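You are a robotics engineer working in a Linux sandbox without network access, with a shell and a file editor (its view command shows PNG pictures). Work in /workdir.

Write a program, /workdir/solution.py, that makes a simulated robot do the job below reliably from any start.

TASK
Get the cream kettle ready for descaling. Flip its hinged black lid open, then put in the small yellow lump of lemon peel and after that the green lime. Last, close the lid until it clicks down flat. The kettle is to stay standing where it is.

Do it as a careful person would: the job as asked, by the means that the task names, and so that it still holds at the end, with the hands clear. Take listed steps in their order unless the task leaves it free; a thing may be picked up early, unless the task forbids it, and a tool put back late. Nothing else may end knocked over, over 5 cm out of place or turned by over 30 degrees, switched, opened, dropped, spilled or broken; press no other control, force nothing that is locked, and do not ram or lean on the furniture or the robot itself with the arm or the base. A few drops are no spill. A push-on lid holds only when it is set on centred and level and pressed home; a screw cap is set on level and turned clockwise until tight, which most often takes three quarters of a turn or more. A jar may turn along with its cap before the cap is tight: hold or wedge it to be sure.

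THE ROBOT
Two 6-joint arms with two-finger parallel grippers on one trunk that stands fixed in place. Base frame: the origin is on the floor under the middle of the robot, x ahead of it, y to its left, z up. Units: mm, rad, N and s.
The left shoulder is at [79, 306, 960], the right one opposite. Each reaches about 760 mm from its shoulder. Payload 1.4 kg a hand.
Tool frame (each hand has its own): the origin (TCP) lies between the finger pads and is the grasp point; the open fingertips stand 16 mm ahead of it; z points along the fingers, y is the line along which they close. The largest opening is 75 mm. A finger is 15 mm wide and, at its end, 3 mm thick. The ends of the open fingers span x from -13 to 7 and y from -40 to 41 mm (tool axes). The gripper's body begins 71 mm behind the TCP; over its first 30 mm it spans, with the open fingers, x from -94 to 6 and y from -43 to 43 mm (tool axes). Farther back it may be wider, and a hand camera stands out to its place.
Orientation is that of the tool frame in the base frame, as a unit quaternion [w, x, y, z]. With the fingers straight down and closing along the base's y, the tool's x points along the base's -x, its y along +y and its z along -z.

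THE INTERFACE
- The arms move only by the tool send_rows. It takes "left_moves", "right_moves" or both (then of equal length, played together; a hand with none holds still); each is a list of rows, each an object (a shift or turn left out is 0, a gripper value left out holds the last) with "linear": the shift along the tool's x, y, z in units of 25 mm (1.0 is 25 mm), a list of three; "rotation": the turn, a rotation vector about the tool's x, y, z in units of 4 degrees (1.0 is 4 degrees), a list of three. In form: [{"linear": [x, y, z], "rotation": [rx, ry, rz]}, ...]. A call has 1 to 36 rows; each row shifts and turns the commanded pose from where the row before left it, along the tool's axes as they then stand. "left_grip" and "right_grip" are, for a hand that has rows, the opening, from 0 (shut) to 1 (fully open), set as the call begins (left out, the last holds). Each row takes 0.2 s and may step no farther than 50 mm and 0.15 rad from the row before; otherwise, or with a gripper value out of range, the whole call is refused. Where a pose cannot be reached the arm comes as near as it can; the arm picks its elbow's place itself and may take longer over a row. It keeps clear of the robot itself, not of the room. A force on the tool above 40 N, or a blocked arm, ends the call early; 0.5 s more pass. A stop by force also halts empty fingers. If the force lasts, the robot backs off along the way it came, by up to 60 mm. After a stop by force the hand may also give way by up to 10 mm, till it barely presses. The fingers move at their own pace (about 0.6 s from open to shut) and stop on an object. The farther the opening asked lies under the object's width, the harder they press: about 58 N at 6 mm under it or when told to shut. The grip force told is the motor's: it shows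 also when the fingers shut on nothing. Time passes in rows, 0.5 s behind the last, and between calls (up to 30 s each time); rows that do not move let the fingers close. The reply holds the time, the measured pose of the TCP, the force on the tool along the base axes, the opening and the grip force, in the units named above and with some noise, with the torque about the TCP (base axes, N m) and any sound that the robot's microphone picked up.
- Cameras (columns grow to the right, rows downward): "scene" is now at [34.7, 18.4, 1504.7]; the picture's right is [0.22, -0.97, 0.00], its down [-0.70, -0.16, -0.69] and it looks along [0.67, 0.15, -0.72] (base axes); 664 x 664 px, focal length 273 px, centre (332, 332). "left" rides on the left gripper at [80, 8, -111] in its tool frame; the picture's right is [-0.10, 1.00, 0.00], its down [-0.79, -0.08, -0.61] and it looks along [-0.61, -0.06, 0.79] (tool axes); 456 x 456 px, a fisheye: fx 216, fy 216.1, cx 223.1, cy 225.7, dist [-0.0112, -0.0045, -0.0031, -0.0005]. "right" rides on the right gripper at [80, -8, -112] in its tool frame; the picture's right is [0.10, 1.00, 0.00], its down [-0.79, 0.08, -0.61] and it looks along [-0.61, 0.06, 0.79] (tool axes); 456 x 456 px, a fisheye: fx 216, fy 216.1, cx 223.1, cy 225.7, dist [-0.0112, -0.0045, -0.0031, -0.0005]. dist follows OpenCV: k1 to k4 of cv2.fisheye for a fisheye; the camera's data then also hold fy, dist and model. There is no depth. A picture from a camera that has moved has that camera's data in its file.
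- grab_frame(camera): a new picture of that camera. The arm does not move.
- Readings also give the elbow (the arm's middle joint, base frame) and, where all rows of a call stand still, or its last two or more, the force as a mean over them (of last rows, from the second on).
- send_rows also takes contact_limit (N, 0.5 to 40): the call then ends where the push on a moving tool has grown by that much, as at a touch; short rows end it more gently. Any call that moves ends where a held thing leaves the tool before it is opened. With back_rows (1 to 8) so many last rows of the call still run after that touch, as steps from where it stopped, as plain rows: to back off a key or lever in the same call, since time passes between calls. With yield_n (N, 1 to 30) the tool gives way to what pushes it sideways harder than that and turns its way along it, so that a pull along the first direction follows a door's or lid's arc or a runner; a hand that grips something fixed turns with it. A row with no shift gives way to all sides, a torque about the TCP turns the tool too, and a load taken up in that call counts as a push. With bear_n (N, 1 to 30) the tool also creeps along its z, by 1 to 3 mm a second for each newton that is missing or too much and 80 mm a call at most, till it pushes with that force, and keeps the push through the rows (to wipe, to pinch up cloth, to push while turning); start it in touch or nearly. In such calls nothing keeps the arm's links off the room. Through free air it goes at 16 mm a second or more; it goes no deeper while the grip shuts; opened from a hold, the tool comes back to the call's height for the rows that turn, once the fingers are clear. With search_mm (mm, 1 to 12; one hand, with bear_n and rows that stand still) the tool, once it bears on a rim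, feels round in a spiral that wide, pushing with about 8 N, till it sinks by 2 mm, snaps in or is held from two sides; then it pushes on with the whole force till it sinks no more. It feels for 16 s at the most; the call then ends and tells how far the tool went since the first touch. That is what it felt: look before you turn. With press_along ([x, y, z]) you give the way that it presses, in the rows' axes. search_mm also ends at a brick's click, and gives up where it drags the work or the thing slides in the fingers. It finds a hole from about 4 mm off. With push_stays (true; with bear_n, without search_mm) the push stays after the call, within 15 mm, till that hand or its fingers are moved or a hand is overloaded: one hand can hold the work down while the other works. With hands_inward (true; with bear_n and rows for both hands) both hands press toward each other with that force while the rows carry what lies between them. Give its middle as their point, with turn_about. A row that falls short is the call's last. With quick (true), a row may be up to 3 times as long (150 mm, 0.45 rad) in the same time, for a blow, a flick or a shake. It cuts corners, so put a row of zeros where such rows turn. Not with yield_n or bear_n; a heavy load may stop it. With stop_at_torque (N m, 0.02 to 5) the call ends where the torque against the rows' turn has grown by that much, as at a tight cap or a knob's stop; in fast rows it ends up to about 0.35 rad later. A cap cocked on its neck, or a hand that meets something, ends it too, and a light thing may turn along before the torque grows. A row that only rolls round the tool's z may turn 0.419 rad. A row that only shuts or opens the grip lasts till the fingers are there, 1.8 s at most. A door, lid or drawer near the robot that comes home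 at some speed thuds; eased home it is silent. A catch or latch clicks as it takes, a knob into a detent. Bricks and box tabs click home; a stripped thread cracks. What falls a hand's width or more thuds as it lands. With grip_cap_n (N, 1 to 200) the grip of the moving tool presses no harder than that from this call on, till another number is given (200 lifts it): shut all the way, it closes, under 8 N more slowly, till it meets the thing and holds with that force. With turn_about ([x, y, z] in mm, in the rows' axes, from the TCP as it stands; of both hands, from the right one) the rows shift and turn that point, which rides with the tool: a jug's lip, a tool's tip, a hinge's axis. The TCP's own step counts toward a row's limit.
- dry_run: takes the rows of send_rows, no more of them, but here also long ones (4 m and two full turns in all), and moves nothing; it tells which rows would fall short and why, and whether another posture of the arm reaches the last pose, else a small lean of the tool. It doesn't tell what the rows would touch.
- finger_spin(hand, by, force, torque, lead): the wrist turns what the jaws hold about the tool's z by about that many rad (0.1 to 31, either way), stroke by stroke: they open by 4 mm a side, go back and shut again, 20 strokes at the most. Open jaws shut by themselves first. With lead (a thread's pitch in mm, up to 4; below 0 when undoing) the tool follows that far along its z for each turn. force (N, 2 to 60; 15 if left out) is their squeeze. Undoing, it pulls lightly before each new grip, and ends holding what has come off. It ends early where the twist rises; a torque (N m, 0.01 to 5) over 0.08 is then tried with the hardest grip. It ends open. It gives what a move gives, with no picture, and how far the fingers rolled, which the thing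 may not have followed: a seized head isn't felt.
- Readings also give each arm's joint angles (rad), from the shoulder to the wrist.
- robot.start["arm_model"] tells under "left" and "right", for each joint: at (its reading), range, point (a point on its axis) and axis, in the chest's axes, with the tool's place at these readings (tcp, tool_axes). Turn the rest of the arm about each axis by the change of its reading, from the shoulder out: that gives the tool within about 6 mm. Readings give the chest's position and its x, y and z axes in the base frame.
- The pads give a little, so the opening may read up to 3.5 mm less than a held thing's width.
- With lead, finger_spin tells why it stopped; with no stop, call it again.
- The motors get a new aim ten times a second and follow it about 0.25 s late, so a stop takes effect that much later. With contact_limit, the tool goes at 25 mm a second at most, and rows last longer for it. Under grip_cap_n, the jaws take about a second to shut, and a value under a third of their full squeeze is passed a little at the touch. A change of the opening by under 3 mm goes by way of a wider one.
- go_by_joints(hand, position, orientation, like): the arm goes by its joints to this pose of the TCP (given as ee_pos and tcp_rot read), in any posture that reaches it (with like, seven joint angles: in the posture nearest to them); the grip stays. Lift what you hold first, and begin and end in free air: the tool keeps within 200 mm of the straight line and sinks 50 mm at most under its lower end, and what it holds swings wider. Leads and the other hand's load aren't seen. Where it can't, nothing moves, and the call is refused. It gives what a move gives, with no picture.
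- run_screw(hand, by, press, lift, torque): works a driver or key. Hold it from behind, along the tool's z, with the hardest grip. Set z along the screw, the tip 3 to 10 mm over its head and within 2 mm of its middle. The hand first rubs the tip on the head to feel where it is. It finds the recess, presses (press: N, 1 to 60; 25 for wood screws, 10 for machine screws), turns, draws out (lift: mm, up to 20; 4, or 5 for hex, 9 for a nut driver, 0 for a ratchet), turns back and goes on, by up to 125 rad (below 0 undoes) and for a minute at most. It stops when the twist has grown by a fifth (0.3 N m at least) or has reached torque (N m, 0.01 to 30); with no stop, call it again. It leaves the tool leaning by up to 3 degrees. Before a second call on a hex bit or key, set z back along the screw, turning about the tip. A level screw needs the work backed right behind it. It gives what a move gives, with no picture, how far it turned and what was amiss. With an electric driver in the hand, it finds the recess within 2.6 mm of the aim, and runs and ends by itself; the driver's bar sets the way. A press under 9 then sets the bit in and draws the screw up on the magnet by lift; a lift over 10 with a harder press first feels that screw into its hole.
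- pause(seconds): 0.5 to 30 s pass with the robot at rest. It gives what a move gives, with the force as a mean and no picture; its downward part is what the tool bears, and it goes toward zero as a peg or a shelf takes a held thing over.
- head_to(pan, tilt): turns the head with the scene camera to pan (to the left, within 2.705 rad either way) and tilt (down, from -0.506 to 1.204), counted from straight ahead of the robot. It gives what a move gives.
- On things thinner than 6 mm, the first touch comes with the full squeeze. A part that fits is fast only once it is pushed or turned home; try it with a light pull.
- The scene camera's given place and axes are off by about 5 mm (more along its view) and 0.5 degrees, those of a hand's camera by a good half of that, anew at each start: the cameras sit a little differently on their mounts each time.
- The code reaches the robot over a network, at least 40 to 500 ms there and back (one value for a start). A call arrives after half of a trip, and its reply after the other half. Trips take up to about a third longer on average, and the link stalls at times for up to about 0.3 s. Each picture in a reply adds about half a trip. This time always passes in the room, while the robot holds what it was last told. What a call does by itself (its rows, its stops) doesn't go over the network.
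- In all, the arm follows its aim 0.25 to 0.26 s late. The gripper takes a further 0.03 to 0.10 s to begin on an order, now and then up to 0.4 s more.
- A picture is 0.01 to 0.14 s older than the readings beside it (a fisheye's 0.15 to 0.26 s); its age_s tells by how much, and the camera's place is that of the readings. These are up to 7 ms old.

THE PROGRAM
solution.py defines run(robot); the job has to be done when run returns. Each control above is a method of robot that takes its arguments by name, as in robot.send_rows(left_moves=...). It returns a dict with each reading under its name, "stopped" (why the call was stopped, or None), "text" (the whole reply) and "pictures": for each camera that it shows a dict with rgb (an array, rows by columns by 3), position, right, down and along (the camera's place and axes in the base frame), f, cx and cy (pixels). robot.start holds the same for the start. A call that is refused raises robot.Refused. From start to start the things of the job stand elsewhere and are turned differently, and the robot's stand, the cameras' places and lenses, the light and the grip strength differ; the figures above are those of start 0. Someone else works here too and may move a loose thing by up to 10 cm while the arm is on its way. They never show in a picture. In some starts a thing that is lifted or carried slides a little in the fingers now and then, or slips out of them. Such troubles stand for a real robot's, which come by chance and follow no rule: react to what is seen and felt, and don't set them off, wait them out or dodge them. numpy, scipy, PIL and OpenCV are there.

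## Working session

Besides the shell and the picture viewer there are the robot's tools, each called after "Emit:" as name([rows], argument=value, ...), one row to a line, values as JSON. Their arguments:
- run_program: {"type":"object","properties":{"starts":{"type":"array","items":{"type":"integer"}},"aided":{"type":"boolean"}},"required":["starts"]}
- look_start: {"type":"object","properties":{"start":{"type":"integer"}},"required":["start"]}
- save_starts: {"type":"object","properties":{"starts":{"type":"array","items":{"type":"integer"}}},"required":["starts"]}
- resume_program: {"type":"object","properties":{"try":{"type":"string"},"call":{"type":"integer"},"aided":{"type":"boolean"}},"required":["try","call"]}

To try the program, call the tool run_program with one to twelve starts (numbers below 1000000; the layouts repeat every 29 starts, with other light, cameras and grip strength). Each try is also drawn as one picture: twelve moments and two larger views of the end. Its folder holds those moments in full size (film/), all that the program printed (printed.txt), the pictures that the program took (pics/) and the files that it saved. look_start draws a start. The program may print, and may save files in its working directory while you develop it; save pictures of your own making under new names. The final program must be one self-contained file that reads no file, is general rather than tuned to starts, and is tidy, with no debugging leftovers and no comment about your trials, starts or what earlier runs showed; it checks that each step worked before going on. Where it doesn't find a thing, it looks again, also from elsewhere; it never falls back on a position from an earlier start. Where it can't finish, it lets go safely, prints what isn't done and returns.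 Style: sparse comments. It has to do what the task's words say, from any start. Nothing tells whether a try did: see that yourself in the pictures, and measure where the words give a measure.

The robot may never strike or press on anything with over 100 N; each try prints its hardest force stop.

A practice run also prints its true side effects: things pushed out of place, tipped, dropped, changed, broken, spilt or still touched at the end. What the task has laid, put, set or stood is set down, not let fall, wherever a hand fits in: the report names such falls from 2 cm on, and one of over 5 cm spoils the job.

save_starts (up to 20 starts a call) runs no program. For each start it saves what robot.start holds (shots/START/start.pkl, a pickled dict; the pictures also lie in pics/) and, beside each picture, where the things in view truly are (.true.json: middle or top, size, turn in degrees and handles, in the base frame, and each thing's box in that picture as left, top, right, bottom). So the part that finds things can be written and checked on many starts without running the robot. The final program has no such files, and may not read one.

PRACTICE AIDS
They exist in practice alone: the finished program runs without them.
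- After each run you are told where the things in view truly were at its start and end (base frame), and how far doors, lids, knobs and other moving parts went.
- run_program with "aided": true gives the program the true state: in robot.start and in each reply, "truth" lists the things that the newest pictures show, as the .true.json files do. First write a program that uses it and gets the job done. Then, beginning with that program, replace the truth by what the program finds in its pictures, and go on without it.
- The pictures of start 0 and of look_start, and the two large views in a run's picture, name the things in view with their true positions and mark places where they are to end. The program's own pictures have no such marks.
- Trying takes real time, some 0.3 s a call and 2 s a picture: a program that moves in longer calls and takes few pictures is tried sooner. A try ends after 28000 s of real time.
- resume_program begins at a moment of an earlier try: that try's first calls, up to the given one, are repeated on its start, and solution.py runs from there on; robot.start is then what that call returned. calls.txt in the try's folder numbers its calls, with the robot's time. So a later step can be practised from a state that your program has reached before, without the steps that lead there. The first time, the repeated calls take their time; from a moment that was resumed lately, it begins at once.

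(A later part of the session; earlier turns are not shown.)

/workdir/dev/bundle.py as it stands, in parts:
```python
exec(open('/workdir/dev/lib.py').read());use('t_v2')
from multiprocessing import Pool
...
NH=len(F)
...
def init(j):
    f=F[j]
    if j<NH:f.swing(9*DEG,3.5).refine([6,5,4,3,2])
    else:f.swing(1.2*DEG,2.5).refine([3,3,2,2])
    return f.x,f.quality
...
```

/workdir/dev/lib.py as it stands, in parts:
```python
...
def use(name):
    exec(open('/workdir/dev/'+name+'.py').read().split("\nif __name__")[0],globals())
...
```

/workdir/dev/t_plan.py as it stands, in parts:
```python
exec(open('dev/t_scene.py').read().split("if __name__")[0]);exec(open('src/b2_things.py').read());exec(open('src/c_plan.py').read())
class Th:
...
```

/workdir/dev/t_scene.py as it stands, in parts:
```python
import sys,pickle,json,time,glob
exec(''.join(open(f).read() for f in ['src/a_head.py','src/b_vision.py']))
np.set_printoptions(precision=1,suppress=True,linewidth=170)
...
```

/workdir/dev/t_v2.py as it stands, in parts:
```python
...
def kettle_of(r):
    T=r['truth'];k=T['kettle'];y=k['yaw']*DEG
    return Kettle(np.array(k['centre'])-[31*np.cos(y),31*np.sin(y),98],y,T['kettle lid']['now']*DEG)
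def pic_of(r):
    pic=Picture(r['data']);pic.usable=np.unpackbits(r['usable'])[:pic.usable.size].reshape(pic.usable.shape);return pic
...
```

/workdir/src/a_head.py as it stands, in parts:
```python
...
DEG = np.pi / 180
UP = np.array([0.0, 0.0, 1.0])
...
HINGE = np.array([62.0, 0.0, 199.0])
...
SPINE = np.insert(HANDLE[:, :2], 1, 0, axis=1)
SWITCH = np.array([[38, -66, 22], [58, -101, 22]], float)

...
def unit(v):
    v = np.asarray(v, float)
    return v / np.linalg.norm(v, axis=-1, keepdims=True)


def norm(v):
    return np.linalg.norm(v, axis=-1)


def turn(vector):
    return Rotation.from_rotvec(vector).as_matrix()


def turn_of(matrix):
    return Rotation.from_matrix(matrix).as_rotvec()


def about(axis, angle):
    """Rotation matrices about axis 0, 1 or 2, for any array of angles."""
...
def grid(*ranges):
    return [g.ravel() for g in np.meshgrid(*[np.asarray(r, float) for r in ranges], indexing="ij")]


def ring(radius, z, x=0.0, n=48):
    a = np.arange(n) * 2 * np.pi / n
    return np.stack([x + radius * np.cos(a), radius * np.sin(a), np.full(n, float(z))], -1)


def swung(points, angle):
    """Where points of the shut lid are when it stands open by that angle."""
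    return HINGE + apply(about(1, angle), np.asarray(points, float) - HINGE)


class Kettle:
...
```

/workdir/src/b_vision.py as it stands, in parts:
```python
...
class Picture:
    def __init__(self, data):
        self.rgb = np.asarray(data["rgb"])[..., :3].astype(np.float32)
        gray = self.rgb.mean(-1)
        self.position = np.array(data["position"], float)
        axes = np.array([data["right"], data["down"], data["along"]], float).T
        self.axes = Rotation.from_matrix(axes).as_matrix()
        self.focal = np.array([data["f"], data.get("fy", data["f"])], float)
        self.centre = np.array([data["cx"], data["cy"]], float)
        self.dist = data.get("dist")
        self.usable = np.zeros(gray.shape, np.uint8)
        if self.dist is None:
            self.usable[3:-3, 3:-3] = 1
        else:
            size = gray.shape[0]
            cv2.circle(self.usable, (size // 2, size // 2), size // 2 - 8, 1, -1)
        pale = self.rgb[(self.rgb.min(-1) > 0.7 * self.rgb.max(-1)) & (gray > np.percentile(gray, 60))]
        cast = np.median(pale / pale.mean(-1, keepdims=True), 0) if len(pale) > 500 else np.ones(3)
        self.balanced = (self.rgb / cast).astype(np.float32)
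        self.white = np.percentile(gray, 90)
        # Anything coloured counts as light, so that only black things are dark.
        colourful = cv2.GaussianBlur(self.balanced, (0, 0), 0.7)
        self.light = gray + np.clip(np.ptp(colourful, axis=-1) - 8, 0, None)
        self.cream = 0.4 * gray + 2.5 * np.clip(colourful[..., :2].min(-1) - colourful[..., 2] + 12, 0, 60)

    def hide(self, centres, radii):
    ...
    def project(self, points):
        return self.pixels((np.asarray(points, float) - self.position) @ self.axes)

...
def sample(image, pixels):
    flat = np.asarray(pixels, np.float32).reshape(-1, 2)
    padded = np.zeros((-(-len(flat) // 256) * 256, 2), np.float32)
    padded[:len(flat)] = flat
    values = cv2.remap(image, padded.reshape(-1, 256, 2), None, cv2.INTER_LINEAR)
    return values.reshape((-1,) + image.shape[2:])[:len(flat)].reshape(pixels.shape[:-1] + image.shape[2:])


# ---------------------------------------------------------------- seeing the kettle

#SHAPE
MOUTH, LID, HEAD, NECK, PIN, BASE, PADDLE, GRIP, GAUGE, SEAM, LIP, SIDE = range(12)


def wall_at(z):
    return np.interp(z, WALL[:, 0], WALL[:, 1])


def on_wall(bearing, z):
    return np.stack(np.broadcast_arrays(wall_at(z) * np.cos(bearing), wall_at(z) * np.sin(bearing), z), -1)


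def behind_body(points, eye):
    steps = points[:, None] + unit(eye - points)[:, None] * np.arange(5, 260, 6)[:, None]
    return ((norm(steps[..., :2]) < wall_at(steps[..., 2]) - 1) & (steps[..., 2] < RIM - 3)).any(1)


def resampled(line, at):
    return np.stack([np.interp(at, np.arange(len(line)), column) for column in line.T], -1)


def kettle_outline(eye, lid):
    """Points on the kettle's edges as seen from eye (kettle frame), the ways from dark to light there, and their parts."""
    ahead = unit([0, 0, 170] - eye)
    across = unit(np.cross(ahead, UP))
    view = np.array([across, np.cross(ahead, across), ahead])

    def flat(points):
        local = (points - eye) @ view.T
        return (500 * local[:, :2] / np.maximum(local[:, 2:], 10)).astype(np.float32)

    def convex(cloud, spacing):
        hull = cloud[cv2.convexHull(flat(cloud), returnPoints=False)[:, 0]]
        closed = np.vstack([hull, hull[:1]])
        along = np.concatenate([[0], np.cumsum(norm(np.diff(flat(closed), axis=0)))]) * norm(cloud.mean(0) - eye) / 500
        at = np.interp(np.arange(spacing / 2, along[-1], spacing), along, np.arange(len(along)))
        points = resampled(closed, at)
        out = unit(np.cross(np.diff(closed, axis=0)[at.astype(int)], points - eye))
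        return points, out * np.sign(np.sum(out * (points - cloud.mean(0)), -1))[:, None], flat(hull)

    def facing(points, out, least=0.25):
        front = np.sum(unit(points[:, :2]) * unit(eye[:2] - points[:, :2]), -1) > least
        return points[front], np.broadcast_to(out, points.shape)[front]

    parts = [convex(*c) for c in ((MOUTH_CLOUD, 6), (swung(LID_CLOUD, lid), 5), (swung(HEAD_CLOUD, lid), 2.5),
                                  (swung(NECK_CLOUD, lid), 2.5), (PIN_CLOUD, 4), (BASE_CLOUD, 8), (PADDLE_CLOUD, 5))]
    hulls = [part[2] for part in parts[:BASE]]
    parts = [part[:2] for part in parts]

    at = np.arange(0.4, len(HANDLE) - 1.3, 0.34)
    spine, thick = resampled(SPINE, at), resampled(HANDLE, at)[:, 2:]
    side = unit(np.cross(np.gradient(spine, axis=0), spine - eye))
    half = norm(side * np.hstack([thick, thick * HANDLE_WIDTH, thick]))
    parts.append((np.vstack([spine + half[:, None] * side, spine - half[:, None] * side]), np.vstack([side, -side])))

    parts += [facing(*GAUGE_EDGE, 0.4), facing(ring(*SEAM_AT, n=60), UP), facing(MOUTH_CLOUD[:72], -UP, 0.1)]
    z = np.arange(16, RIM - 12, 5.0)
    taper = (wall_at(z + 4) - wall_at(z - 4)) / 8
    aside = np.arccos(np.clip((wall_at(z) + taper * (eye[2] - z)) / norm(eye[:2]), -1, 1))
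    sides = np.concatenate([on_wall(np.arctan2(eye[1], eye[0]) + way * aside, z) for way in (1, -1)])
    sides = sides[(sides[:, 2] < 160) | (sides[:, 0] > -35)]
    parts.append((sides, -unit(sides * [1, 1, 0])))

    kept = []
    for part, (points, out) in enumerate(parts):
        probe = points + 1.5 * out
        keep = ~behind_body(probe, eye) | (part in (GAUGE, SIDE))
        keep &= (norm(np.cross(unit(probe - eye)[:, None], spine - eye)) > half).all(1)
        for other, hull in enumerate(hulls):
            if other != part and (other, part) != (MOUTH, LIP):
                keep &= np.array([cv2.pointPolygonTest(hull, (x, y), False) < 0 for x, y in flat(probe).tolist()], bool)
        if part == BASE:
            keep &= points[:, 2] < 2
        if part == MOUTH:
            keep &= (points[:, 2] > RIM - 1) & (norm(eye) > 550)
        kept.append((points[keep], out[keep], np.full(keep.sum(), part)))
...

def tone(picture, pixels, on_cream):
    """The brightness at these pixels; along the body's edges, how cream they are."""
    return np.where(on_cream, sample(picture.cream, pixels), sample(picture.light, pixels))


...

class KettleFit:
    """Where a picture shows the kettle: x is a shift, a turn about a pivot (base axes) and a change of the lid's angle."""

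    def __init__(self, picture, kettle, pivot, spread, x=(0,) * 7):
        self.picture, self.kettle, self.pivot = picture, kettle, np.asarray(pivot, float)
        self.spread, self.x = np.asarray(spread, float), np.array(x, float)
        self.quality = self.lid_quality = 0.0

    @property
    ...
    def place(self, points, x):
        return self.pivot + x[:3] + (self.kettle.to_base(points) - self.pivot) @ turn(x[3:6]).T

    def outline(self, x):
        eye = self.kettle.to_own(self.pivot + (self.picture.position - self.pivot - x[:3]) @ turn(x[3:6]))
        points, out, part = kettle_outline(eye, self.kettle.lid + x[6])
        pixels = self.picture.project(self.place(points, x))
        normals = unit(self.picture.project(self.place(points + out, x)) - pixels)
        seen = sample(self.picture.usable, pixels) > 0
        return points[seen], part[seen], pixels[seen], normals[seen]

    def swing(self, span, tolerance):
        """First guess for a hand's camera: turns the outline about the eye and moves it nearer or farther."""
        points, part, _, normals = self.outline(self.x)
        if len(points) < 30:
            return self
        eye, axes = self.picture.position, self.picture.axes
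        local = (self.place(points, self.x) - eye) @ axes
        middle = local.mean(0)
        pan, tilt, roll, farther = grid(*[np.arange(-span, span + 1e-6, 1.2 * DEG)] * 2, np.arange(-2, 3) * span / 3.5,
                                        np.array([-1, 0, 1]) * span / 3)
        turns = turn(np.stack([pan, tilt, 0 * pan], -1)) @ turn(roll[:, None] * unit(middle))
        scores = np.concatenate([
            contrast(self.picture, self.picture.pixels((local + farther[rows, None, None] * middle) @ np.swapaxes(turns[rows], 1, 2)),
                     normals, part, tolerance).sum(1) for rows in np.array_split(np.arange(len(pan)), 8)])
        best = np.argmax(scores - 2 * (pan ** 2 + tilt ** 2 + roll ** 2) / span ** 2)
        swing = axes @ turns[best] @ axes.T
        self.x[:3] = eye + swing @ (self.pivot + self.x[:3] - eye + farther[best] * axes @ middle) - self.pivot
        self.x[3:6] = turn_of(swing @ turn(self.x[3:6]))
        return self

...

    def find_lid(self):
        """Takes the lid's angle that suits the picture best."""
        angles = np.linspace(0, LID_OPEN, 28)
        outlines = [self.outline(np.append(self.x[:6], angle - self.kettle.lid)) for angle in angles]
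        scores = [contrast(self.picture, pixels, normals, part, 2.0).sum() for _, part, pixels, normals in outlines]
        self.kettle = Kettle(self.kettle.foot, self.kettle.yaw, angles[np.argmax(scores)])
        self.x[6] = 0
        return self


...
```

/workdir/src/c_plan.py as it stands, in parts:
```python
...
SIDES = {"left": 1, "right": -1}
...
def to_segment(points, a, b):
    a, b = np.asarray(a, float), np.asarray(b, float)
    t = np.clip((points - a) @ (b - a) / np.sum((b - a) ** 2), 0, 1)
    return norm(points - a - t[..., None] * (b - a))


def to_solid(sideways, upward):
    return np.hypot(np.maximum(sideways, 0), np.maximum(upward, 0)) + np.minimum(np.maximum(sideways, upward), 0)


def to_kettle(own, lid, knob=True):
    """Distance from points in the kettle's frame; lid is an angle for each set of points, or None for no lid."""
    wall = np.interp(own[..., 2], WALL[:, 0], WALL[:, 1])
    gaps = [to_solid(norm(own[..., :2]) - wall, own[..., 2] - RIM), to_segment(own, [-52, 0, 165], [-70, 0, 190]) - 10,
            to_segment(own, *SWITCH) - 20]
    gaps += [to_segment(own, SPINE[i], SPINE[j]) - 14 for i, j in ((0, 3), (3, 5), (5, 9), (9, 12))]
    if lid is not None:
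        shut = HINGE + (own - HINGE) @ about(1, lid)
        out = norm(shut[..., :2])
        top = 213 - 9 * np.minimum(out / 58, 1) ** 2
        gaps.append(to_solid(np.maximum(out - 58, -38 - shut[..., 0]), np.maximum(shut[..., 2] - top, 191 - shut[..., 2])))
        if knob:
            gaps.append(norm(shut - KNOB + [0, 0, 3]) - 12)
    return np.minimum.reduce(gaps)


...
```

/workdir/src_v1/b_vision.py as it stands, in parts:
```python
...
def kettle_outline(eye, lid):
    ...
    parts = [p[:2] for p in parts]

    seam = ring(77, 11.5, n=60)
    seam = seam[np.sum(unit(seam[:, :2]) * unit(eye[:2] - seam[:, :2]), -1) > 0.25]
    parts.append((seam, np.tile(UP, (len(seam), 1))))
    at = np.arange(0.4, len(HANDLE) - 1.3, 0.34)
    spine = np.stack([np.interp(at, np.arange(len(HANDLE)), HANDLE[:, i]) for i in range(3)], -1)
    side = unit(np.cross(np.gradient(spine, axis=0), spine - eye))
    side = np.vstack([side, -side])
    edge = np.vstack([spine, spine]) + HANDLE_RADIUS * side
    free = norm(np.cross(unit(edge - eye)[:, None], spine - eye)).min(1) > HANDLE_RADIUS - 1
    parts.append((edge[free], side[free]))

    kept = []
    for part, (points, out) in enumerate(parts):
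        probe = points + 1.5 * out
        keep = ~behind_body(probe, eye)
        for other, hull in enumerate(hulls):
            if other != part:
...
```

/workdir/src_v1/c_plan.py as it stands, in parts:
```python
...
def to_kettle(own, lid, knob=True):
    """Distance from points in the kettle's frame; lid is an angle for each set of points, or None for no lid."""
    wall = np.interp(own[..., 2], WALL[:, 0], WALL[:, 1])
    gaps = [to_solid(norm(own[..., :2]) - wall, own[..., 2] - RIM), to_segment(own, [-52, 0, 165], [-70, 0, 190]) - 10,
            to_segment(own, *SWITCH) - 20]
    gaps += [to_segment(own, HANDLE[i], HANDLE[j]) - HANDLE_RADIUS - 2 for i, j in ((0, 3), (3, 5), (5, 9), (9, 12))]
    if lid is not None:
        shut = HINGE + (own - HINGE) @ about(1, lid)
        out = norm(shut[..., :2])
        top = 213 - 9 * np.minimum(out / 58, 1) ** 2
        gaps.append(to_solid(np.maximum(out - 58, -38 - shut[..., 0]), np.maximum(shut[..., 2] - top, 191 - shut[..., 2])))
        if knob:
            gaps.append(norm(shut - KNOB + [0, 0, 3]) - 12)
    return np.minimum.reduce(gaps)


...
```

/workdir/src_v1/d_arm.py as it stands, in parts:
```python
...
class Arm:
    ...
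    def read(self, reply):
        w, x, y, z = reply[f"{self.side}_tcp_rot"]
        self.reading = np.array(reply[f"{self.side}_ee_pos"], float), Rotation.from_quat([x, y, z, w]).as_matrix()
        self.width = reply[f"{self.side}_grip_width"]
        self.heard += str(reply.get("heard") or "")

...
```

View /workdir/dev/v.png

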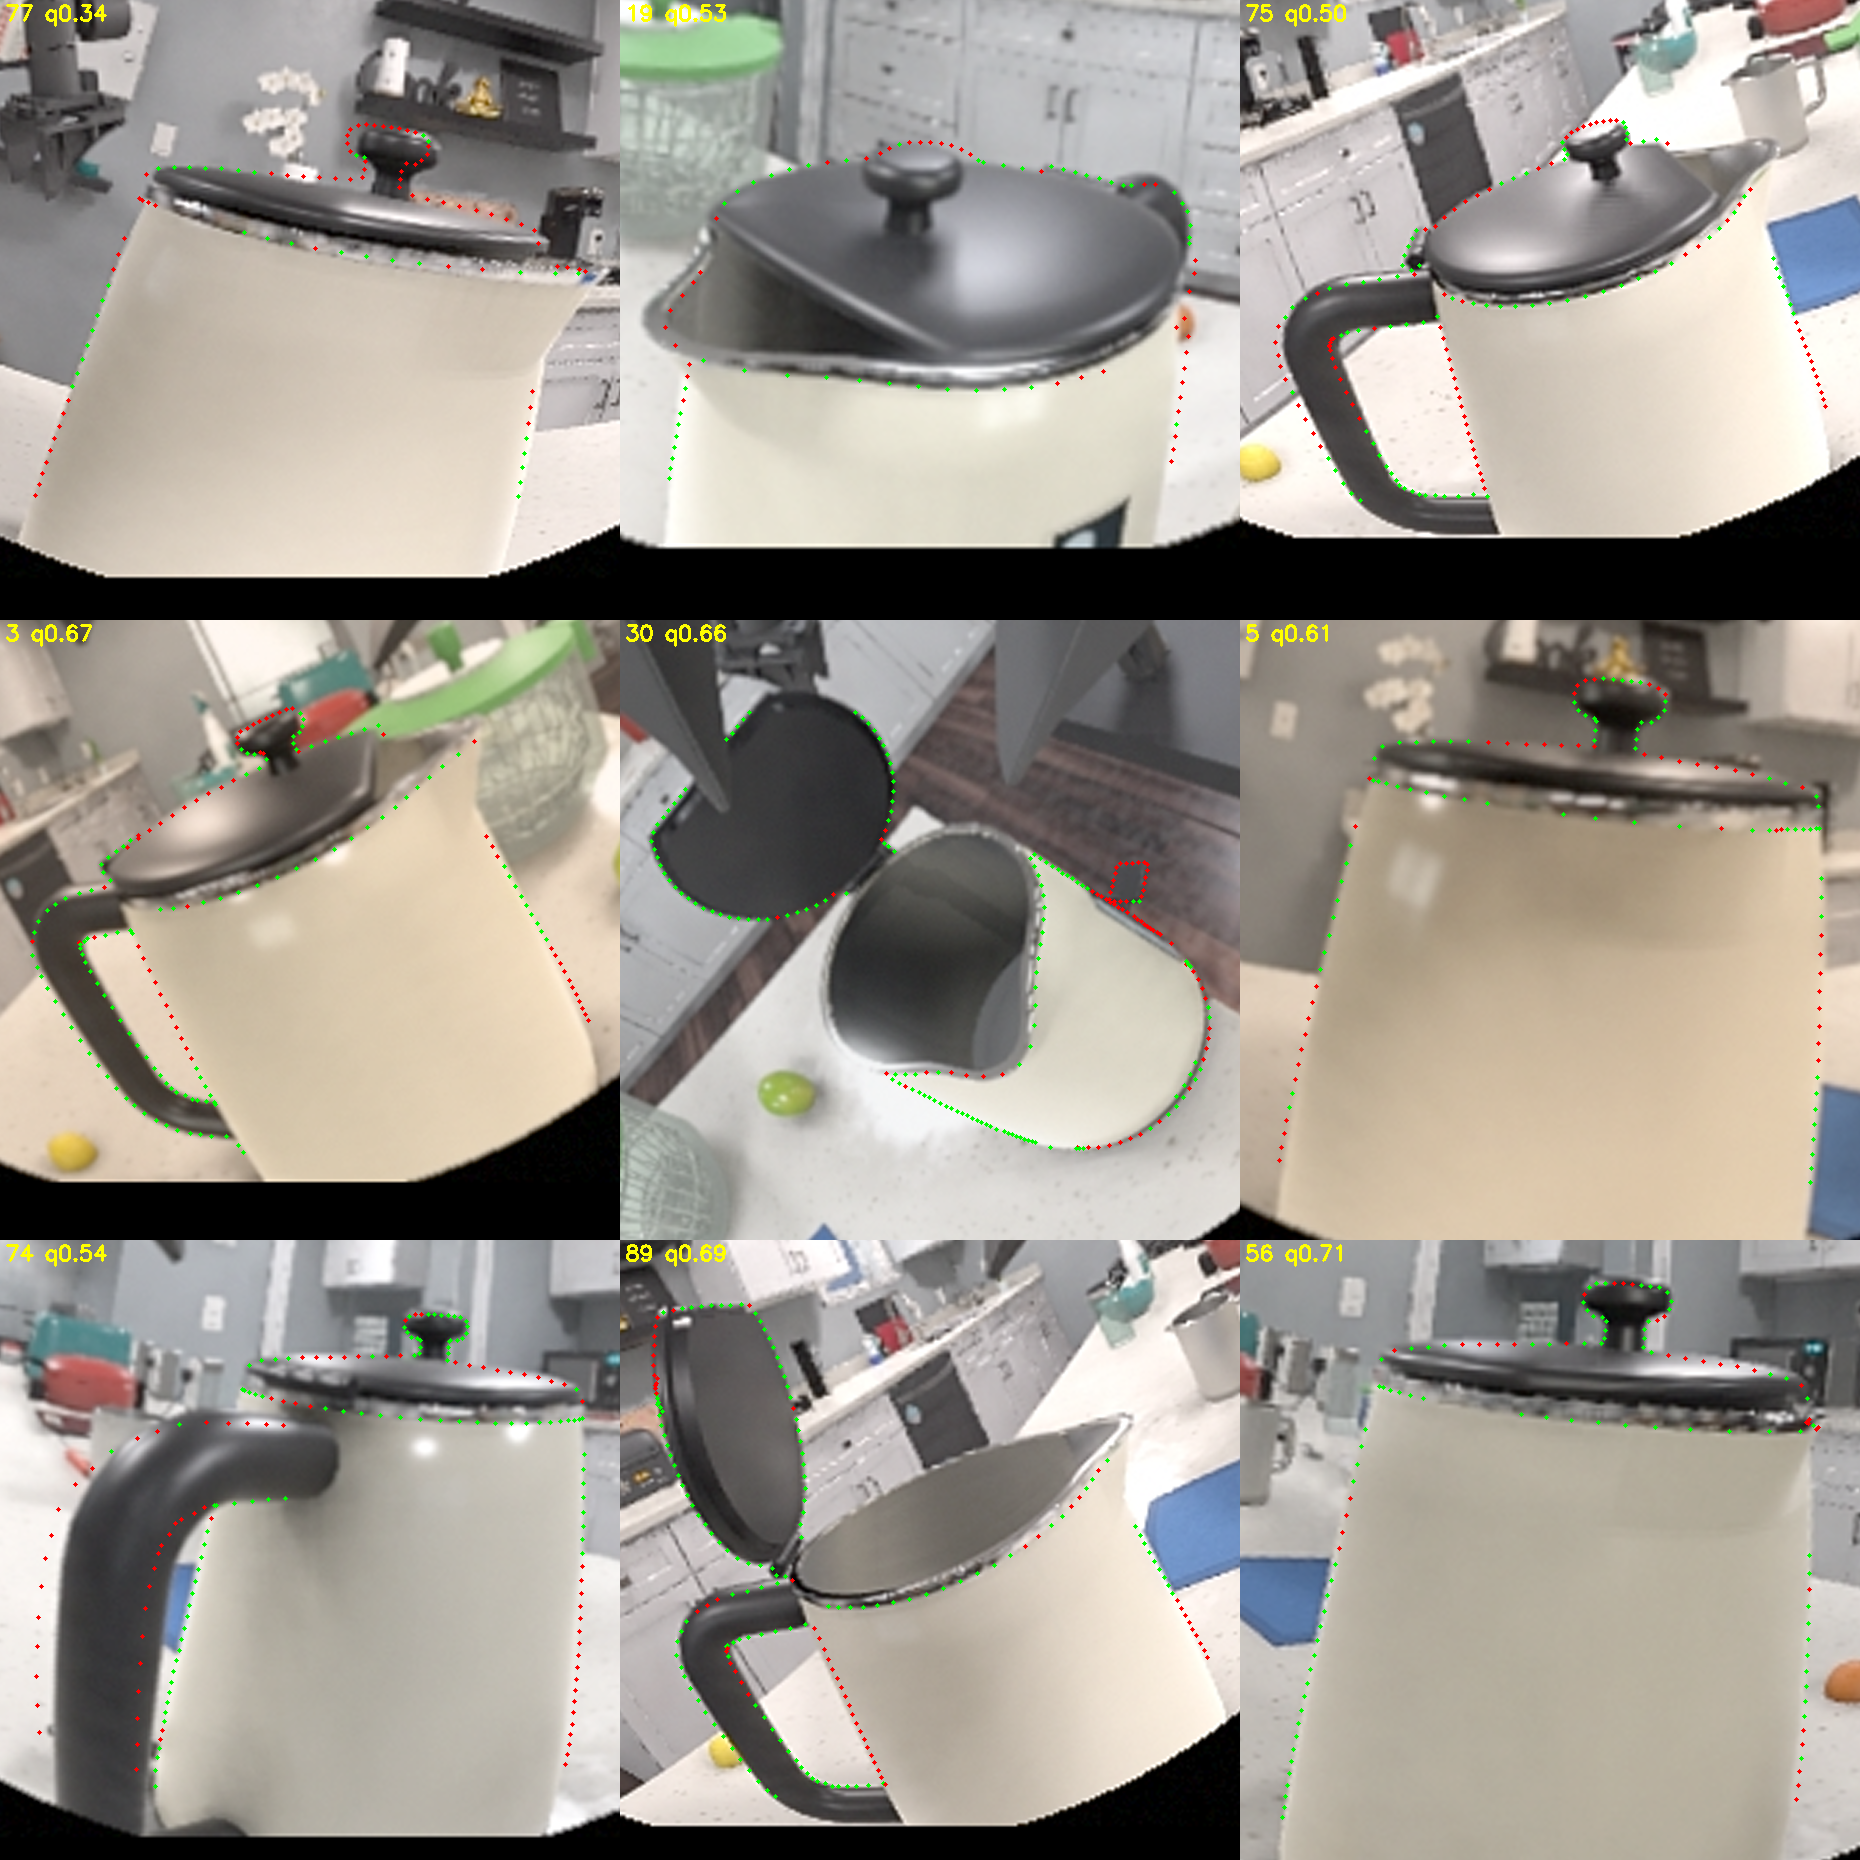

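```bash
cd /workdir; python3 - <<'EOF'
s=open('src/b_vision.py').read()
s=s.replace('''        self.cream = 0.4 * gray + 2.5 * np.clip(colourful[..., :2].min(-1) - colourful[..., 2] + 12, 0, 60)
''','''        self.tones = np.dstack([self.light, np.clip(colourful[..., :2].min(-1) - colourful[..., 2], -12, 48)])
''')
a=s.index('def tone(');b=s.index('class KettleFit')
s=s[:a]+'''def rise(inner, outer, part):
    """The step between two tones: from dark to light, or onto the cream body from anything else."""
    light, yellow = np.moveaxis(outer - inner, -1, 0)
    return np.where(part == SIDE, np.abs(light) + 5 * yellow, np.where(part == LIP, 0.8 * light + 4 * yellow, light))


def clearness(inner, outer, part):
    return rise(inner, outer, part) / (inner[..., 0] + outer[..., 0] + 25) / np.where(part >= LIP, 0.22, 0.32)


def contrast(picture, pixels, normals, part, reach):
    """How well the pixels lie on edges, each from -0.65 to 0.75."""
    inner, outer = (sample(picture.tones, pixels + way * normals) for way in (-reach, reach))
    return (clearness(inner, outer, part).clip(-0.4, 1) - 0.25) * sample(picture.usable, pixels)


def edge_offsets(picture, pixels, normals, part, reach):
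    """Offset along each normal to the best edge, and that edge's weight."""
    steps = np.arange(-reach - 2, reach + 2.01, 0.5)
    along = normals[:, None, ::-1] * [1, -1]
    line = pixels[:, None] + normals[:, None] * steps[:, None]
    profile = sample(picture.tones, line + np.array([-1, 0, 1])[:, None, None, None] * along).mean(0)
    slope = rise(profile[:, 2:-6], profile[:, 6:-2], part[:, None])
    strength = clearness(profile[:, :-8], profile[:, 8:], part[:, None])
    steps = steps[4:-4]
    peak = np.zeros(slope.shape, bool)
    peak[:, 1:-1] = (slope[:, 1:-1] >= slope[:, 2:]) & (slope[:, 1:-1] > slope[:, :-2])
    best = np.argmax(peak * strength.clip(0, 1.3) * (1 - 0.5 * (steps / reach) ** 2), 1).clip(1, len(steps) - 2)
    rows = np.arange(len(best))
    low, mid, high = (slope[rows, best + k] for k in (-1, 0, 1))
    fine = np.clip(0.25 * (low - high) / np.minimum(low - 2 * mid + high, -1e-3), -0.25, 0.25)
    return steps[best] + fine, strength[rows, best].clip(0, 1) * peak[rows, best]


'''+s[b:]
a=s.index('    def swing(self');b=s.index('    def find_lid')
s=s[:a]+'''    def swings(self, span, count):
        """First guesses for a hand's camera: the outline turned about the eye and moved nearer or farther."""
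        points, part, _, normals = self.outline(self.x)
        eye, axes = self.picture.position, self.picture.axes
        local = (self.place(points, self.x) - eye) @ axes
        middle = local.mean(0)
        pan, tilt, roll, farther = grid(*[np.arange(-span, span + 1e-6, 1.2 * DEG)] * 2, np.arange(-2, 3) * 3 * DEG,
                                        np.arange(-2, 3) * 0.045)
        turns = turn(np.stack([pan, tilt, 0 * pan], -1)) @ turn(roll[:, None] * unit(middle))
        scores = -2 * (pan ** 2 + tilt ** 2 + roll ** 2) / span ** 2
        for rows in np.array_split(np.arange(len(pan)), 16):
            pixels = self.picture.pixels((local[::2] + farther[rows, None, None] * middle) @ np.swapaxes(turns[rows], 1, 2))
            scores[rows] += 2 * contrast(self.picture, pixels, normals[::2], part[::2], 3.5).sum(1)
        guesses = []
        for _ in range(count):
            best = np.argmax(scores)
            scores[np.hypot(pan - pan[best], tilt - tilt[best]) + 0.3 * np.abs(farther - farther[best]) < 1.5 * DEG] = -np.inf
            swing = axes @ turns[best] @ axes.T
            shift = eye + swing @ (self.pivot + self.x[:3] - eye + farther[best] * axes @ middle) - self.pivot
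            guesses.append(np.concatenate([shift, turn_of(swing @ turn(self.x[3:6])), self.x[6:]]))
        return guesses

    def fitter(self):
        """A function that slides the outline, as it is now, from a guess onto the picture's edges."""
        start = self.x
        points, part, pixels, normals = self.outline(start)
        on_lid = np.isin(part, (LID, HEAD, NECK))

        def pixels_at(x):
            return self.picture.project(self.place(np.where(on_lid[:, None], swung(points, x[6] - start[6]), points), x))

        slopes = np.stack([np.sum((pixels_at(start + step) - pixels) * normals, -1) / step.sum()
                           for step in np.diag([1, 1, 1, 0.005, 0.005, 0.005, 0.005])], -1)

        def slide(x, reaches):
            for reach in reaches:
                offsets, weights = edge_offsets(self.picture, pixels_at(x), normals, part, reach)
                change = np.zeros(7)
                for _ in range(6):
                    miss = offsets - slopes @ change
                    w = weights / (1 + (miss / (0.25 * reach + 0.3)) ** 2) ** 2 / 2
                    change = np.linalg.solve(slopes.T @ (slopes * w[:, None]) + np.diag(self.spread ** -2.0),
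                                             slopes.T @ (w * offsets) - x / self.spread ** 2)
                x = x + change
            hits = np.minimum(2.5 * weights, 1) / (1 + (miss / 1.3) ** 4)
            self.debug = (points, part, pixels_at(x), normals, miss, weights)  #DEV
            return (hits.sum() - 0.5 * np.sum((x / self.spread) ** 2)) / max(len(hits), 60), x

        return slide, slopes

    def refine(self, reaches):
        for reach in reaches:
            self.quality, self.x = self.fitter()[0](self.x, [reach, reach])
        return self

    def search(self, wide):
        """Tries several guesses, then random ones round the best."""
        slide, _ = self.fitter()
        guesses = [self.x] + self.swings(11 * DEG, 6) if wide else [self.x]
        self.x = max((slide(x, [6, 5, 4, 3, 2]) for x in guesses), key=lambda tried: tried[0])[1]
        rng = np.random.default_rng(0)
        for jump in (5.0, 3.5):
            slide, slopes = self.fitter()
            scatter = np.linalg.inv(slopes.T @ slopes * 6 / len(slopes) / jump ** 2 + np.diag(self.spread ** -2.0))
            guesses = [self.x, *rng.multivariate_normal(self.x, scatter, 14)]
            self.x = max((slide(x, [5, 4, 3, 2]) for x in guesses), key=lambda tried: tried[0])[1]
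        return self.refine([2])

'''+s[b:]
s=s.replace("        self.quality = self.lid_quality = 0.0","        self.quality = 0.0")
open('src/b_vision.py','w').write(s)
s=open('dev/bundle.py').read()
s=s.replace("if j<NH:f.swing(9*DEG,3.5).refine([6,5,4,3,2])","if j<NH:f.search(True)").replace("else:f.swing(1.2*DEG,2.5).refine([3,3,2,2])","else:f.search(False)")
open('dev/bundle.py','w').write(s)
EOF
OMP_NUM_THREADS=1 python3 dev/bundle.py 3 2.5 2.5 2 2 | sed 's/np.float64//g'
```

```text
[0.76, 0.68, 0.61, 0.69, 0.84, 0.67, 0.76, 0.77, 0.64, 0.82, 0.68, 0.81, 0.81, 0.78, 0.7, 0.68, 0.79, 0.63, 0.7, 0.82, 0.8, 0.8, 0.83, 0.76, 0.71, 0.72, 0.74, 0.72, 0.68, 0.67, 0.71, 0.77, 0.82, 0.79, 0.75, 0.77, 0.67, 0.77, 0.71, 0.74, 0.76, 0.69, 0.87, 0.87, 0.89, 0.83, 0.85, 0.78, 0.76, 0.76, 0.7, 0.62, 0.71, 0.66, 0.73, 0.79, 0.72, 0.71, 0.77, 0.67, 0.8, 0.79, 0.87, 0.82, 0.87, 0.88, 0.8, 0.89, 0.93, 0.84, 0.9, 0.81, 0.82, 0.85, 0.85, 0.74, 0.85, 0.83, 0.84, 0.91, 0.85, 0.84, 0.76, 0.83, 0.81, 0.88, 0.9, 0.84, 0.9, 0.82, 0.81, 0.84, 0.81, 0.88, 0.89, 0.8, 0.86, 0.92, 0.87, 0.91]
3.0 32 q 0.82 0.879 [0.0, 0.83, 0.83, 0.94, 0.88, 0.42, 0.8, 0.95, 0.93, 1.0, 0.84, 0.85]
2.5 29 q 0.826 0.886 [0.0, 0.83, 0.83, 0.95, 0.88, 0.45, 0.8, 0.95, 0.92, 1.0, 0.85, 0.87]
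2.5 28 q 0.826 0.887 [0.0, 0.83, 0.82, 0.95, 0.89, 0.43, 0.81, 0.95, 0.92, 1.0, 0.85, 0.87]
2.0 27 q 0.823 0.89 [0.0, 0.82, 0.82, 0.94, 0.89, 0.41, 0.82, 0.95, 0.91, 1.0, 0.85, 0.87]
2.0 30 q 0.823 0.89 [0.0, 0.82, 0.82, 0.94, 0.89, 0.41, 0.8, 0.95, 0.9, 1.0, 0.85, 0.87]
w0=77.19±0.2 w1=78.01±0.1 w2=72.57±0.1 w3=64.99±0.1 w4=59.20±0.3 w5=68.50±0.1 rim_r=59.43±0.3 rim_lo=194.02±0.2 rim_hi=197.93±0.7 spout=19.07±0.8 spout_w=0.29±0.0 rise=0.44±0.3 l0r=52.69±0.7 l0z=193.66±0.5 l1r=58.92±0.2 l1z=199.74±0.4 l2r=58.40±0.3 l2z=201.88±0.3 l3z=203.99±0.2 l4z=207.30±0.3 l5z=209.97±2.0 l6z=211.43±0.5 lx=-0.12±0.2 lfront=-41.82±0.2 lch=58.43±0.3 lcha=0.91±0.0 kx=-12.80±0.2 h0r=9.59±0.5 h0z=218.96±0.3 h1r=11.68±0.2 h1z=222.17±0.6 h2z=225.46±0.5 h3r=9.78±0.6 h3z=227.01±0.3 nr=5.28±0.1 pr=3.15±0.2 pl=13.80±0.3 br=75.97±0.4 sr=74.87±1.1 sz=11.14±1.4 p0=97.11±0.5 p1=125.17±0.4 pw=11.68±0.5 pz0=21.14±0.8 pz1=25.84±0.8 pa=-1.05±0.0 ga=-1.78±0.0 gw=12.06±0.1 gz0=36.33±1.3 gz1=146.33±0.4 hw=1.02±0.0 hx=61.73±0.1 hz=200.01±0.1 hn0=-1.51±0.4 ht0=11.50±0.3 hn1=-0.14±0.3 ht1=11.42±0.2 hn2=0.60±0.3 ht2=11.48±0.1 hn3=-2.52±0.2 ht3=11.48±0.1 hn4=-3.63±0.2 ht4=11.51±0.1 hn5=-4.58±0.2 ht5=11.40±0.1 hn6=-4.64±0.3 ht6=11.12±0.1 hn7=-3.19±0.3 ht7=10.75±0.2 hn8=-1.51±0.3 ht8=10.46±0.2 hn9=0.08±0.5 ht9=10.52±0.3 hn10=1.70±0.6 ht10=10.75±0.3 hn11=3.49±0.7 ht11=10.96±0.4 hn12=5.85±1.3 ht12=10.88±0.8
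[(0, (0.88)), (1, (0.8)), (2, (0.81)), (3, (0.74)), (4, (0.84)), (5, (0.74)), (12, (0.85)), (13, (0.89)), (14, (0.78)), (15, (0.84)), (16, (0.76)), (17, (0.78)), (18, (0.9)), (19, (0.78)), (20, (0.72)), (21, (0.83)), (22, (0.82)), (23, (0.72)), (30, (0.72)), (31, (0.84)), (32, (0.89)), (33, (0.8)), (34, (0.87)), (35, (0.89)), (36, (0.89)), (37, (0.76)), (38, (0.79)), (39, (0.82)), (40, (0.88)), (41, (0.8)), (48, (0.84)), (49, (0.85)), (50, (0.93)), (51, (0.89)), (52, (0.88)), (53, (0.9)), (54, (0.83)), (55, (0.8)), (56, (0.71)), (57, (0.73)), (58, (0.87)), (59, (0.82)), (66, (0.87)), (67, (0.88)), (68, (0.89)), (69, (0.83)), (70, (0.89)), (71, (0.89)), (72, (0.86)), (73, (0.84)), (74, (0.73)), (75, (0.72)), (76, (0.79)), (77, (0.69)), (84, (0.89)), (85, (0.85)), (86, (0.87)), (87, (0.83)), (88, (0.83)), (89, (0.78))]
```

```bash
cd /workdir; python3 - <<'EOF'
exec(open('/workdir/dev/lib.py').read())
print(np.round(HANDLE,1).tolist())
s=open('src/a_head.py').read()
a=s.index('HINGE =');b=s.index('SWITCH =')
s=s[:a]+'''HINGE = np.array([61.7, 0.0, 200.0])
KNOB = np.array([-12.8, 0.0, 223.0])
RIM = 198.0
LID_OPEN = 82 * DEG
WALL = np.array([[12, 77.2], [30, 78], [80, 72.6], [115, 68.5], [150, 65], [RIM, 59.1]])
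HANDLE = np.insert(%s, 1, 0, axis=1)
HANDLE_RADIUS = 11.3
'''%str(np.round(HANDLE[:,:2],1).tolist()).replace('], [126','],\n                    [126',1)+s[b:]
open('src/a_head.py','w').write(s)
s=open('src/c_plan.py').read()
s=s.replace('to_segment(own, SPINE[i], SPINE[j]) - 14','to_segment(own, HANDLE[i], HANDLE[j]) - HANDLE_RADIUS - 2')
s=s.replace('''    wall = np.interp(own[..., 2], WALL[:, 0], WALL[:, 1])
    gaps = [to_solid(norm(own[..., :2]) - wall, own''','''    gaps = [to_solid(norm(own[..., :2]) - wall_at(own[..., 2]), own''')
s=s.replace("top = 213 - 9 * np.minimum(out / 58, 1) ** 2","top = 211.5 - 8 * np.minimum(out / 58, 1) ** 2").replace("np.maximum(out - 58, -38 - shut[..., 0]), np.maximum(shut[..., 2] - top, 191 - shut[..., 2])","np.maximum(out - 59, -42 - shut[..., 0]), np.maximum(shut[..., 2] - top, 193.5 - shut[..., 2])").replace("norm(shut - KNOB + [0, 0, 3]) - 12","norm(shut - KNOB + [0, 0, 2]) - 12")
open('src/c_plan.py','w').write(s)
s=open('src/b_vision.py').read()
a=s.index('#SHAPE');b=s.index('def behind_body')
s=s[:a]+'''def wall_at(z):
    return np.interp(z, WALL[:, 0], WALL[:, 1])


def on_wall(bearing, z):
    return np.stack(np.broadcast_arrays(wall_at(z) * np.cos(bearing), wall_at(z) * np.sin(bearing), z), -1)


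def lid_cloud():
    profile = ((52.7, 193.7), (58.9, 199.7), (58.4, 201.9), (55, 204), (40, 207.3), (20, 210), (2, 211.4))
    points = np.concatenate([ring(r, z, n=72) for r, z in profile])
    points[:, 0] = np.maximum(points[:, 0], -41.8)
    return points


def gauge_edge():
    """The frame of the water gauge, and the ways out of it."""
    z, across = np.arange(41, 146, 9.2), np.array([-8, -3, 3, 8])
    edges = [(12, z, [1, 0, 0]), (-12, z, [-1, 0, 0]), (across, 36.3, -UP), (across, 146.3, UP)]
    points = [on_wall(-102 * DEG + aside / wall_at(z), z) for aside, z, _ in edges]
    return np.concatenate(points), np.concatenate([np.tile(edge[2], (len(p), 1)) for edge, p in zip(edges, points)])


SPOUT = 59.4 + 19 * np.exp(-(np.arange(-180, 180, 5) / 16.6) ** 2)
LIP_LINE = ring(SPOUT, 194, n=72)
MOUTH_CLOUD = np.concatenate([LIP_LINE, ring(SPOUT, RIM, n=72)])
LID_CLOUD = lid_cloud()
HEAD_CLOUD = np.concatenate([ring(r, z, KNOB[0], 24) for r, z in ((9.6, 219), (11.7, 222.2), (11.7, 225.4), (9.8, 227))])
NECK_CLOUD = np.concatenate([ring(5.3, z, KNOB[0], 16) for z in (210, 222)])
PIN_CLOUD = HINGE + np.concatenate([ring(3.2, y, n=12) for y in (-13.8, 13.8)])[:, [0, 2, 1]]
BASE_CLOUD = np.concatenate([ring(76, 0), ring(76, 11)])
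PADDLE_CLOUD = np.array(list(itertools.product((97, 125), (-11.7, 11.7), (21, 26)))) @ about(2, -60 * DEG).T
GAUGE_EDGE = gauge_edge()
MOUTH, LID, HEAD, NECK, PIN, BASE, PADDLE, GRIP, GAUGE, SEAM, LIP, SIDE = range(12)


'''+s[b:]
s=s.replace('''    at = np.arange(0.4, len(HANDLE) - 1.3, 0.34)
    spine, thick = resampled(SPINE, at), resampled(HANDLE, at)[:, 2:]
''','''    spine = resampled(HANDLE, np.arange(0.4, len(HANDLE) - 1.3, 0.34))
''').replace('''    half = norm(side * np.hstack([thick, thick * HANDLE_WIDTH, thick]))
    parts.append((np.vstack([spine + half[:, None] * side, spine - half[:, None] * side]), np.vstack([side, -side])))
''','''    side = np.vstack([side, -side])
    parts.append((np.vstack([spine, spine]) + HANDLE_RADIUS * side, side))
''').replace("ring(*SEAM_AT, n=60)","ring(75, 11.2, n=60)").replace("facing(MOUTH_CLOUD[:72], -UP, 0.1)","facing(LIP_LINE, -UP, 0.1)").replace("spine - eye)) > half).all(1)","spine - eye)) > HANDLE_RADIUS).all(1)")
open('src/b_vision.py','w').write(s)
EOF
sed -n 10,24p src/a_head.py
cat > dev/t_v4.py <<'EOF'
exec(open('/workdir/dev/lib.py').read());use('t_v2')
from multiprocessing import Pool
cv2.setNumThreads(1)
X=pickle.load(open('/workdir/dev/poses.pkl','rb'))
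SP=[9,9,9,.05,.05,.05,1e-4]
def one(i):
    r=V[i];k=kettle_of(r);pic=pic_of(r);rng=np.random.default_rng(i)
    if k.lid>1:k.lid=82*DEG
    ref=KettleFit(pic,k,r['pivot'],SP,X[i]).refine([2,2]);kn=ref.place(swung(KNOB,k.lid),ref.x);out=[]
    for n in range(4):
        k2=Kettle(k.foot+rng.normal(size=3)*[6,6,2],k.yaw+rng.normal()*2*DEG,k.lid+(k.lid>1)*rng.normal()*4*DEG)
        t=time.time();f=KettleFit(pic,k2,r['pivot'],SP[:6]+[.08 if k.lid>1 else 1e-4]).search(True)
        out.append((norm(f.place(swung(KNOB,f.lid),f.x)-kn),f.quality,time.time()-t))
    return i,ref.quality,ref.x,np.array(out)
if __name__=='__main__':
    R=Pool(2).map(one,[i for i in X if i<1000])
    for i,q,x,o in R:
        if o[:,0].max()>1.5:print(i,round(q,2),o[:,0],o[:,1].round(2).tolist())
    O=np.concatenate([r[3] for r in R]);print(np.percentile(O[:,0],[50,90,99,100]),np.percentile(O[:,1],[0,5,50]).round(2).tolist(),O[:,2].mean())
    XX=np.array([r[2] for r in R]);print(XX[:,:3].mean(0),XX[:,:3].std(0),XX[:,3:6].mean(0)/DEG,XX[:,3:6].std(0)/DEG)
EOF
OMP_NUM_THREADS=1 python3 dev/t_v4.py
```

```text
[[60.1, 178.5, 11.5], [80.0, 180.9, 11.4], [100.1, 181.6, 11.5], [112.7, 174.9, 11.5], [119.8, 165.3, 11.5], [122.5, 151.4, 11.4], [123.4, 129.9, 11.1], [124.8, 105.0, 10.7], [126.5, 80.1, 10.5], [125.1, 63.0, 10.5], [114.9, 50.5, 10.7], [100.6, 44.6, 11.0], [78.5, 40.2, 10.9]]
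UP = np.array([0.0, 0.0, 1.0])
COUNTER = 914.0

# The kettle in its own frame: origin under the body's axis, x toward the handle.
HINGE = np.array([61.7, 0.0, 200.0])
KNOB = np.array([-12.8, 0.0, 223.0])
RIM = 198.0
LID_OPEN = 82 * DEG
WALL = np.array([[12, 77.2], [30, 78], [80, 72.6], [115, 68.5], [150, 65], [RIM, 59.1]])
HANDLE = np.insert([[60.1, 178.5], [80.0, 180.9], [100.1, 181.6], [112.7, 174.9], [119.8, 165.3], [122.5, 151.4], [123.4, 129.9], [124.8, 105.0],
                    [126.5, 80.1], [125.1, 63.0], [114.9, 50.5], [100.6, 44.6], [78.5, 40.2]], 1, 0, axis=1)
HANDLE_RADIUS = 11.3
SWITCH = np.array([[38, -66, 22], [58, -101, 22]], float)


2 0.79 [1.8 0.2 0.3 0. ] [0.78, 0.78, 0.79, 0.79]
14 0.79 [0.7 0.6 5.6 0.5] [0.77, 0.79, 0.73, 0.78]
23 0.69 [0.1 5.4 3.8 0.2] [0.68, 0.65, 0.68, 0.69]
37 0.75 [1.9 2.2 0.3 1.6] [0.73, 0.73, 0.74, 0.73]
56 0.73 [0.9 0.4 0.2 1.5] [0.75, 0.72, 0.74, 0.71]
68 0.9 [2.4 2.3 0.2 0.2] [0.88, 0.87, 0.89, 0.9]
76 0.84 [4.4 3.9 1.2 4. ] [0.77, 0.73, 0.78, 0.8]
77 0.7 [0.7 1.1 2.2 1.9] [0.69, 0.67, 0.69, 0.74]
87 0.84 [1.1 1.  2.1 1.3] [0.84, 0.84, 0.83, 0.84]
89 0.79 [1.3 1.7 1.4 0.9] [0.81, 0.82, 0.83, 0.82]
[0.2 1.2 4.3 5.6] [0.65, 0.71, 0.83] 0.23674382666746777
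[ 0.  -1.8  3.2] [7.1 4.9 8.6] [-1.6 -0.2 -0.2] [2.1 2.4 1.1]
```

```bash
cd /workdir; python3 - <<'EOF'
s=open('src/a_head.py').read()
a=s.index('HANDLE = np');b=s.index('HANDLE_RADIUS')
s=s[:a]+'''HANDLE = np.insert([[60, 178.5], [80, 180.9], [100, 181.6], [112.7, 174.9], [119.8, 165.3], [122.5, 151.4], [123.4, 130],
                    [124.8, 105], [126.5, 80], [125.1, 63], [114.9, 50.5], [100.6, 44.6], [78.5, 40.2]], 1, 0, axis=1)
'''+s[b:]
open('src/a_head.py','w').write(s)
s=open('src/b_vision.py').read()
s=s.replace("for jump in (5.0, 3.5):","for jump in (6.0, 4.5, 3.0):").replace("scatter, 14)]","scatter, 20)]")
s=s.replace('''

# ---------------------------------------------------------------- seeing the kettle
''','''

# Edges of a finger (tool frame, y from its pad outward), and the shifts that a hand's camera may have on its mount.
FINGER_EDGES = np.concatenate([np.linspace(*edge) for edge in (
    ([8.2, 23, -53.4], [8.2, 7.3, -16], 16), ([8.2, 6.1, -12], [8.2, 1.7, 13], 8), ([-10, 0, 10], [-39, 0, -34], 16))]
).reshape(-1, 2, 3)
MOUNT_SHIFTS = np.stack(grid(*[range(-9, 10)] * 3), -1)


def match_fingers(picture, p, axes, opening):
    """For each shift of the camera, how well the fingers' edges lie on the picture's."""
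    pairs = p + np.concatenate([(FINGER_EDGES + [0, opening / 2, 0]) * [1, way, 1] for way in (1, -1)]) @ axes.T
    normals = np.repeat(unit(np.diff(picture.project(pairs), axis=1))[..., ::-1] * [1, -1], 2, 1)
    pixels = picture.project(pairs - (MOUNT_SHIFTS @ axes.T)[:, None, None])
    a, b = (sample(picture.light, pixels + way * normals) for way in (1.2, -1.2))
    return np.minimum(np.abs(a - b) / (a + b + 25) / 0.25, 1).mean((1, 2))


# ---------------------------------------------------------------- seeing the kettle
''')
open('src/b_vision.py','w').write(s)
EOF
cat > dev/t_mount3.py <<'EOF'
exec(open('/workdir/dev/lib.py').read());use('t_v2')
def mount_of(scores):
    w=np.exp((scores-scores.max())/0.025);return w@MOUNT_SHIFTS/w.sum()
def mounts():
    M={}
    for s in (1,3,13,16,20):
        for side in SIDES:
            sc=[match_fingers(Picture(r['data']),r['pivot'],r['axes'],75) for r in V if r['start']==s and r['side']==side]
            M[s,side]=mount_of(np.mean(sc,0))
            if __name__=='__main__':print(s,side,M[s,side],np.array([norm(mount_of(x)-M[s,side]) for x in sc]))
    return M
if __name__=='__main__':
    pickle.dump(mounts(),open('/workdir/dev/m5.pkl','wb'))
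    X=pickle.load(open('/workdir/dev/mounts.pkl','rb'));E=[];j=0;t=time.time()
    for s in list(range(29))+list(range(1000,1080)):
        st=pickle.load(open(f'/workdir/shots/{s}/start.pkl','rb'))
        for side in SIDES:
            w,x,y,z=st[side+'_tcp_rot'];R=Rotation.from_quat([x,y,z,w]).as_matrix();p=np.array(st[side+'_ee_pos']);pic=Picture(st['pictures'][side])
            m=mount_of(match_fingers(pic,p,R,st[side+'_grip_width']))
            E.append(R.T@(pic.position-p)+m-[80.2,7.8*SIDES[side],-111.7]-X[j,:3]);j+=1
    E=np.array(E);print(E.mean(0),E.std(0),np.sort(norm(E))[-8:],(time.time()-t)/j)
EOF
python3 dev/t_mount3.py
```

```text
1 left [1.4 2.  1.7] [0.5 0.3 0.6 0.8 0.4 0.6 0.3 1.  0.8]
1 right [ 0.1 -1.   0.8] [0.3 0.9 0.5 0.9 0.6 0.2 1.3 0.1 0.9]
3 left [ 0.3 -1.  -3. ] [0.7 0.6 1.1 0.9 1.  1.  1.1 0.1 0.7]
3 right [ 1.1  1.8 -1.2] [1.  0.7 1.5 0.6 0.5 0.6 1.  0.4 0.5]
13 left [ 3.7  2.  -4.5] [0.5 0.1 0.6 0.9 0.9 0.7 1.2 0.2 0.4]
13 right [ 0.6 -0.  -0.7] [0.3 0.4 0.2 0.5 0.5 0.9 0.2 0.4 0.4]
16 left [ 0.1 -1.   0.5] [0.4 0.4 1.  0.2 0.3 1.4 0.4 0.6 0.9]
16 right [-2.  -3.   2.8] [0.1 0.3 0.4 0.4 0.4 0.5 0.4 0.4 1. ]
20 left [-2.4  0.8 -1.2] [1.  0.4 0.3 2.1 1.5 0.6 0.9 0.8 1. ]
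20 right [ 3.1  0.  -0. ] [0.5 0.3 0.4 0.1 0.3 0.8 1.  0.5 0.4]
[-0.1  0.2  0.5] [0.3 0.4 0.6] [1.8 1.8 1.9 1.9 2.  2.3 2.4 2.4] 0.1269296702988651
```

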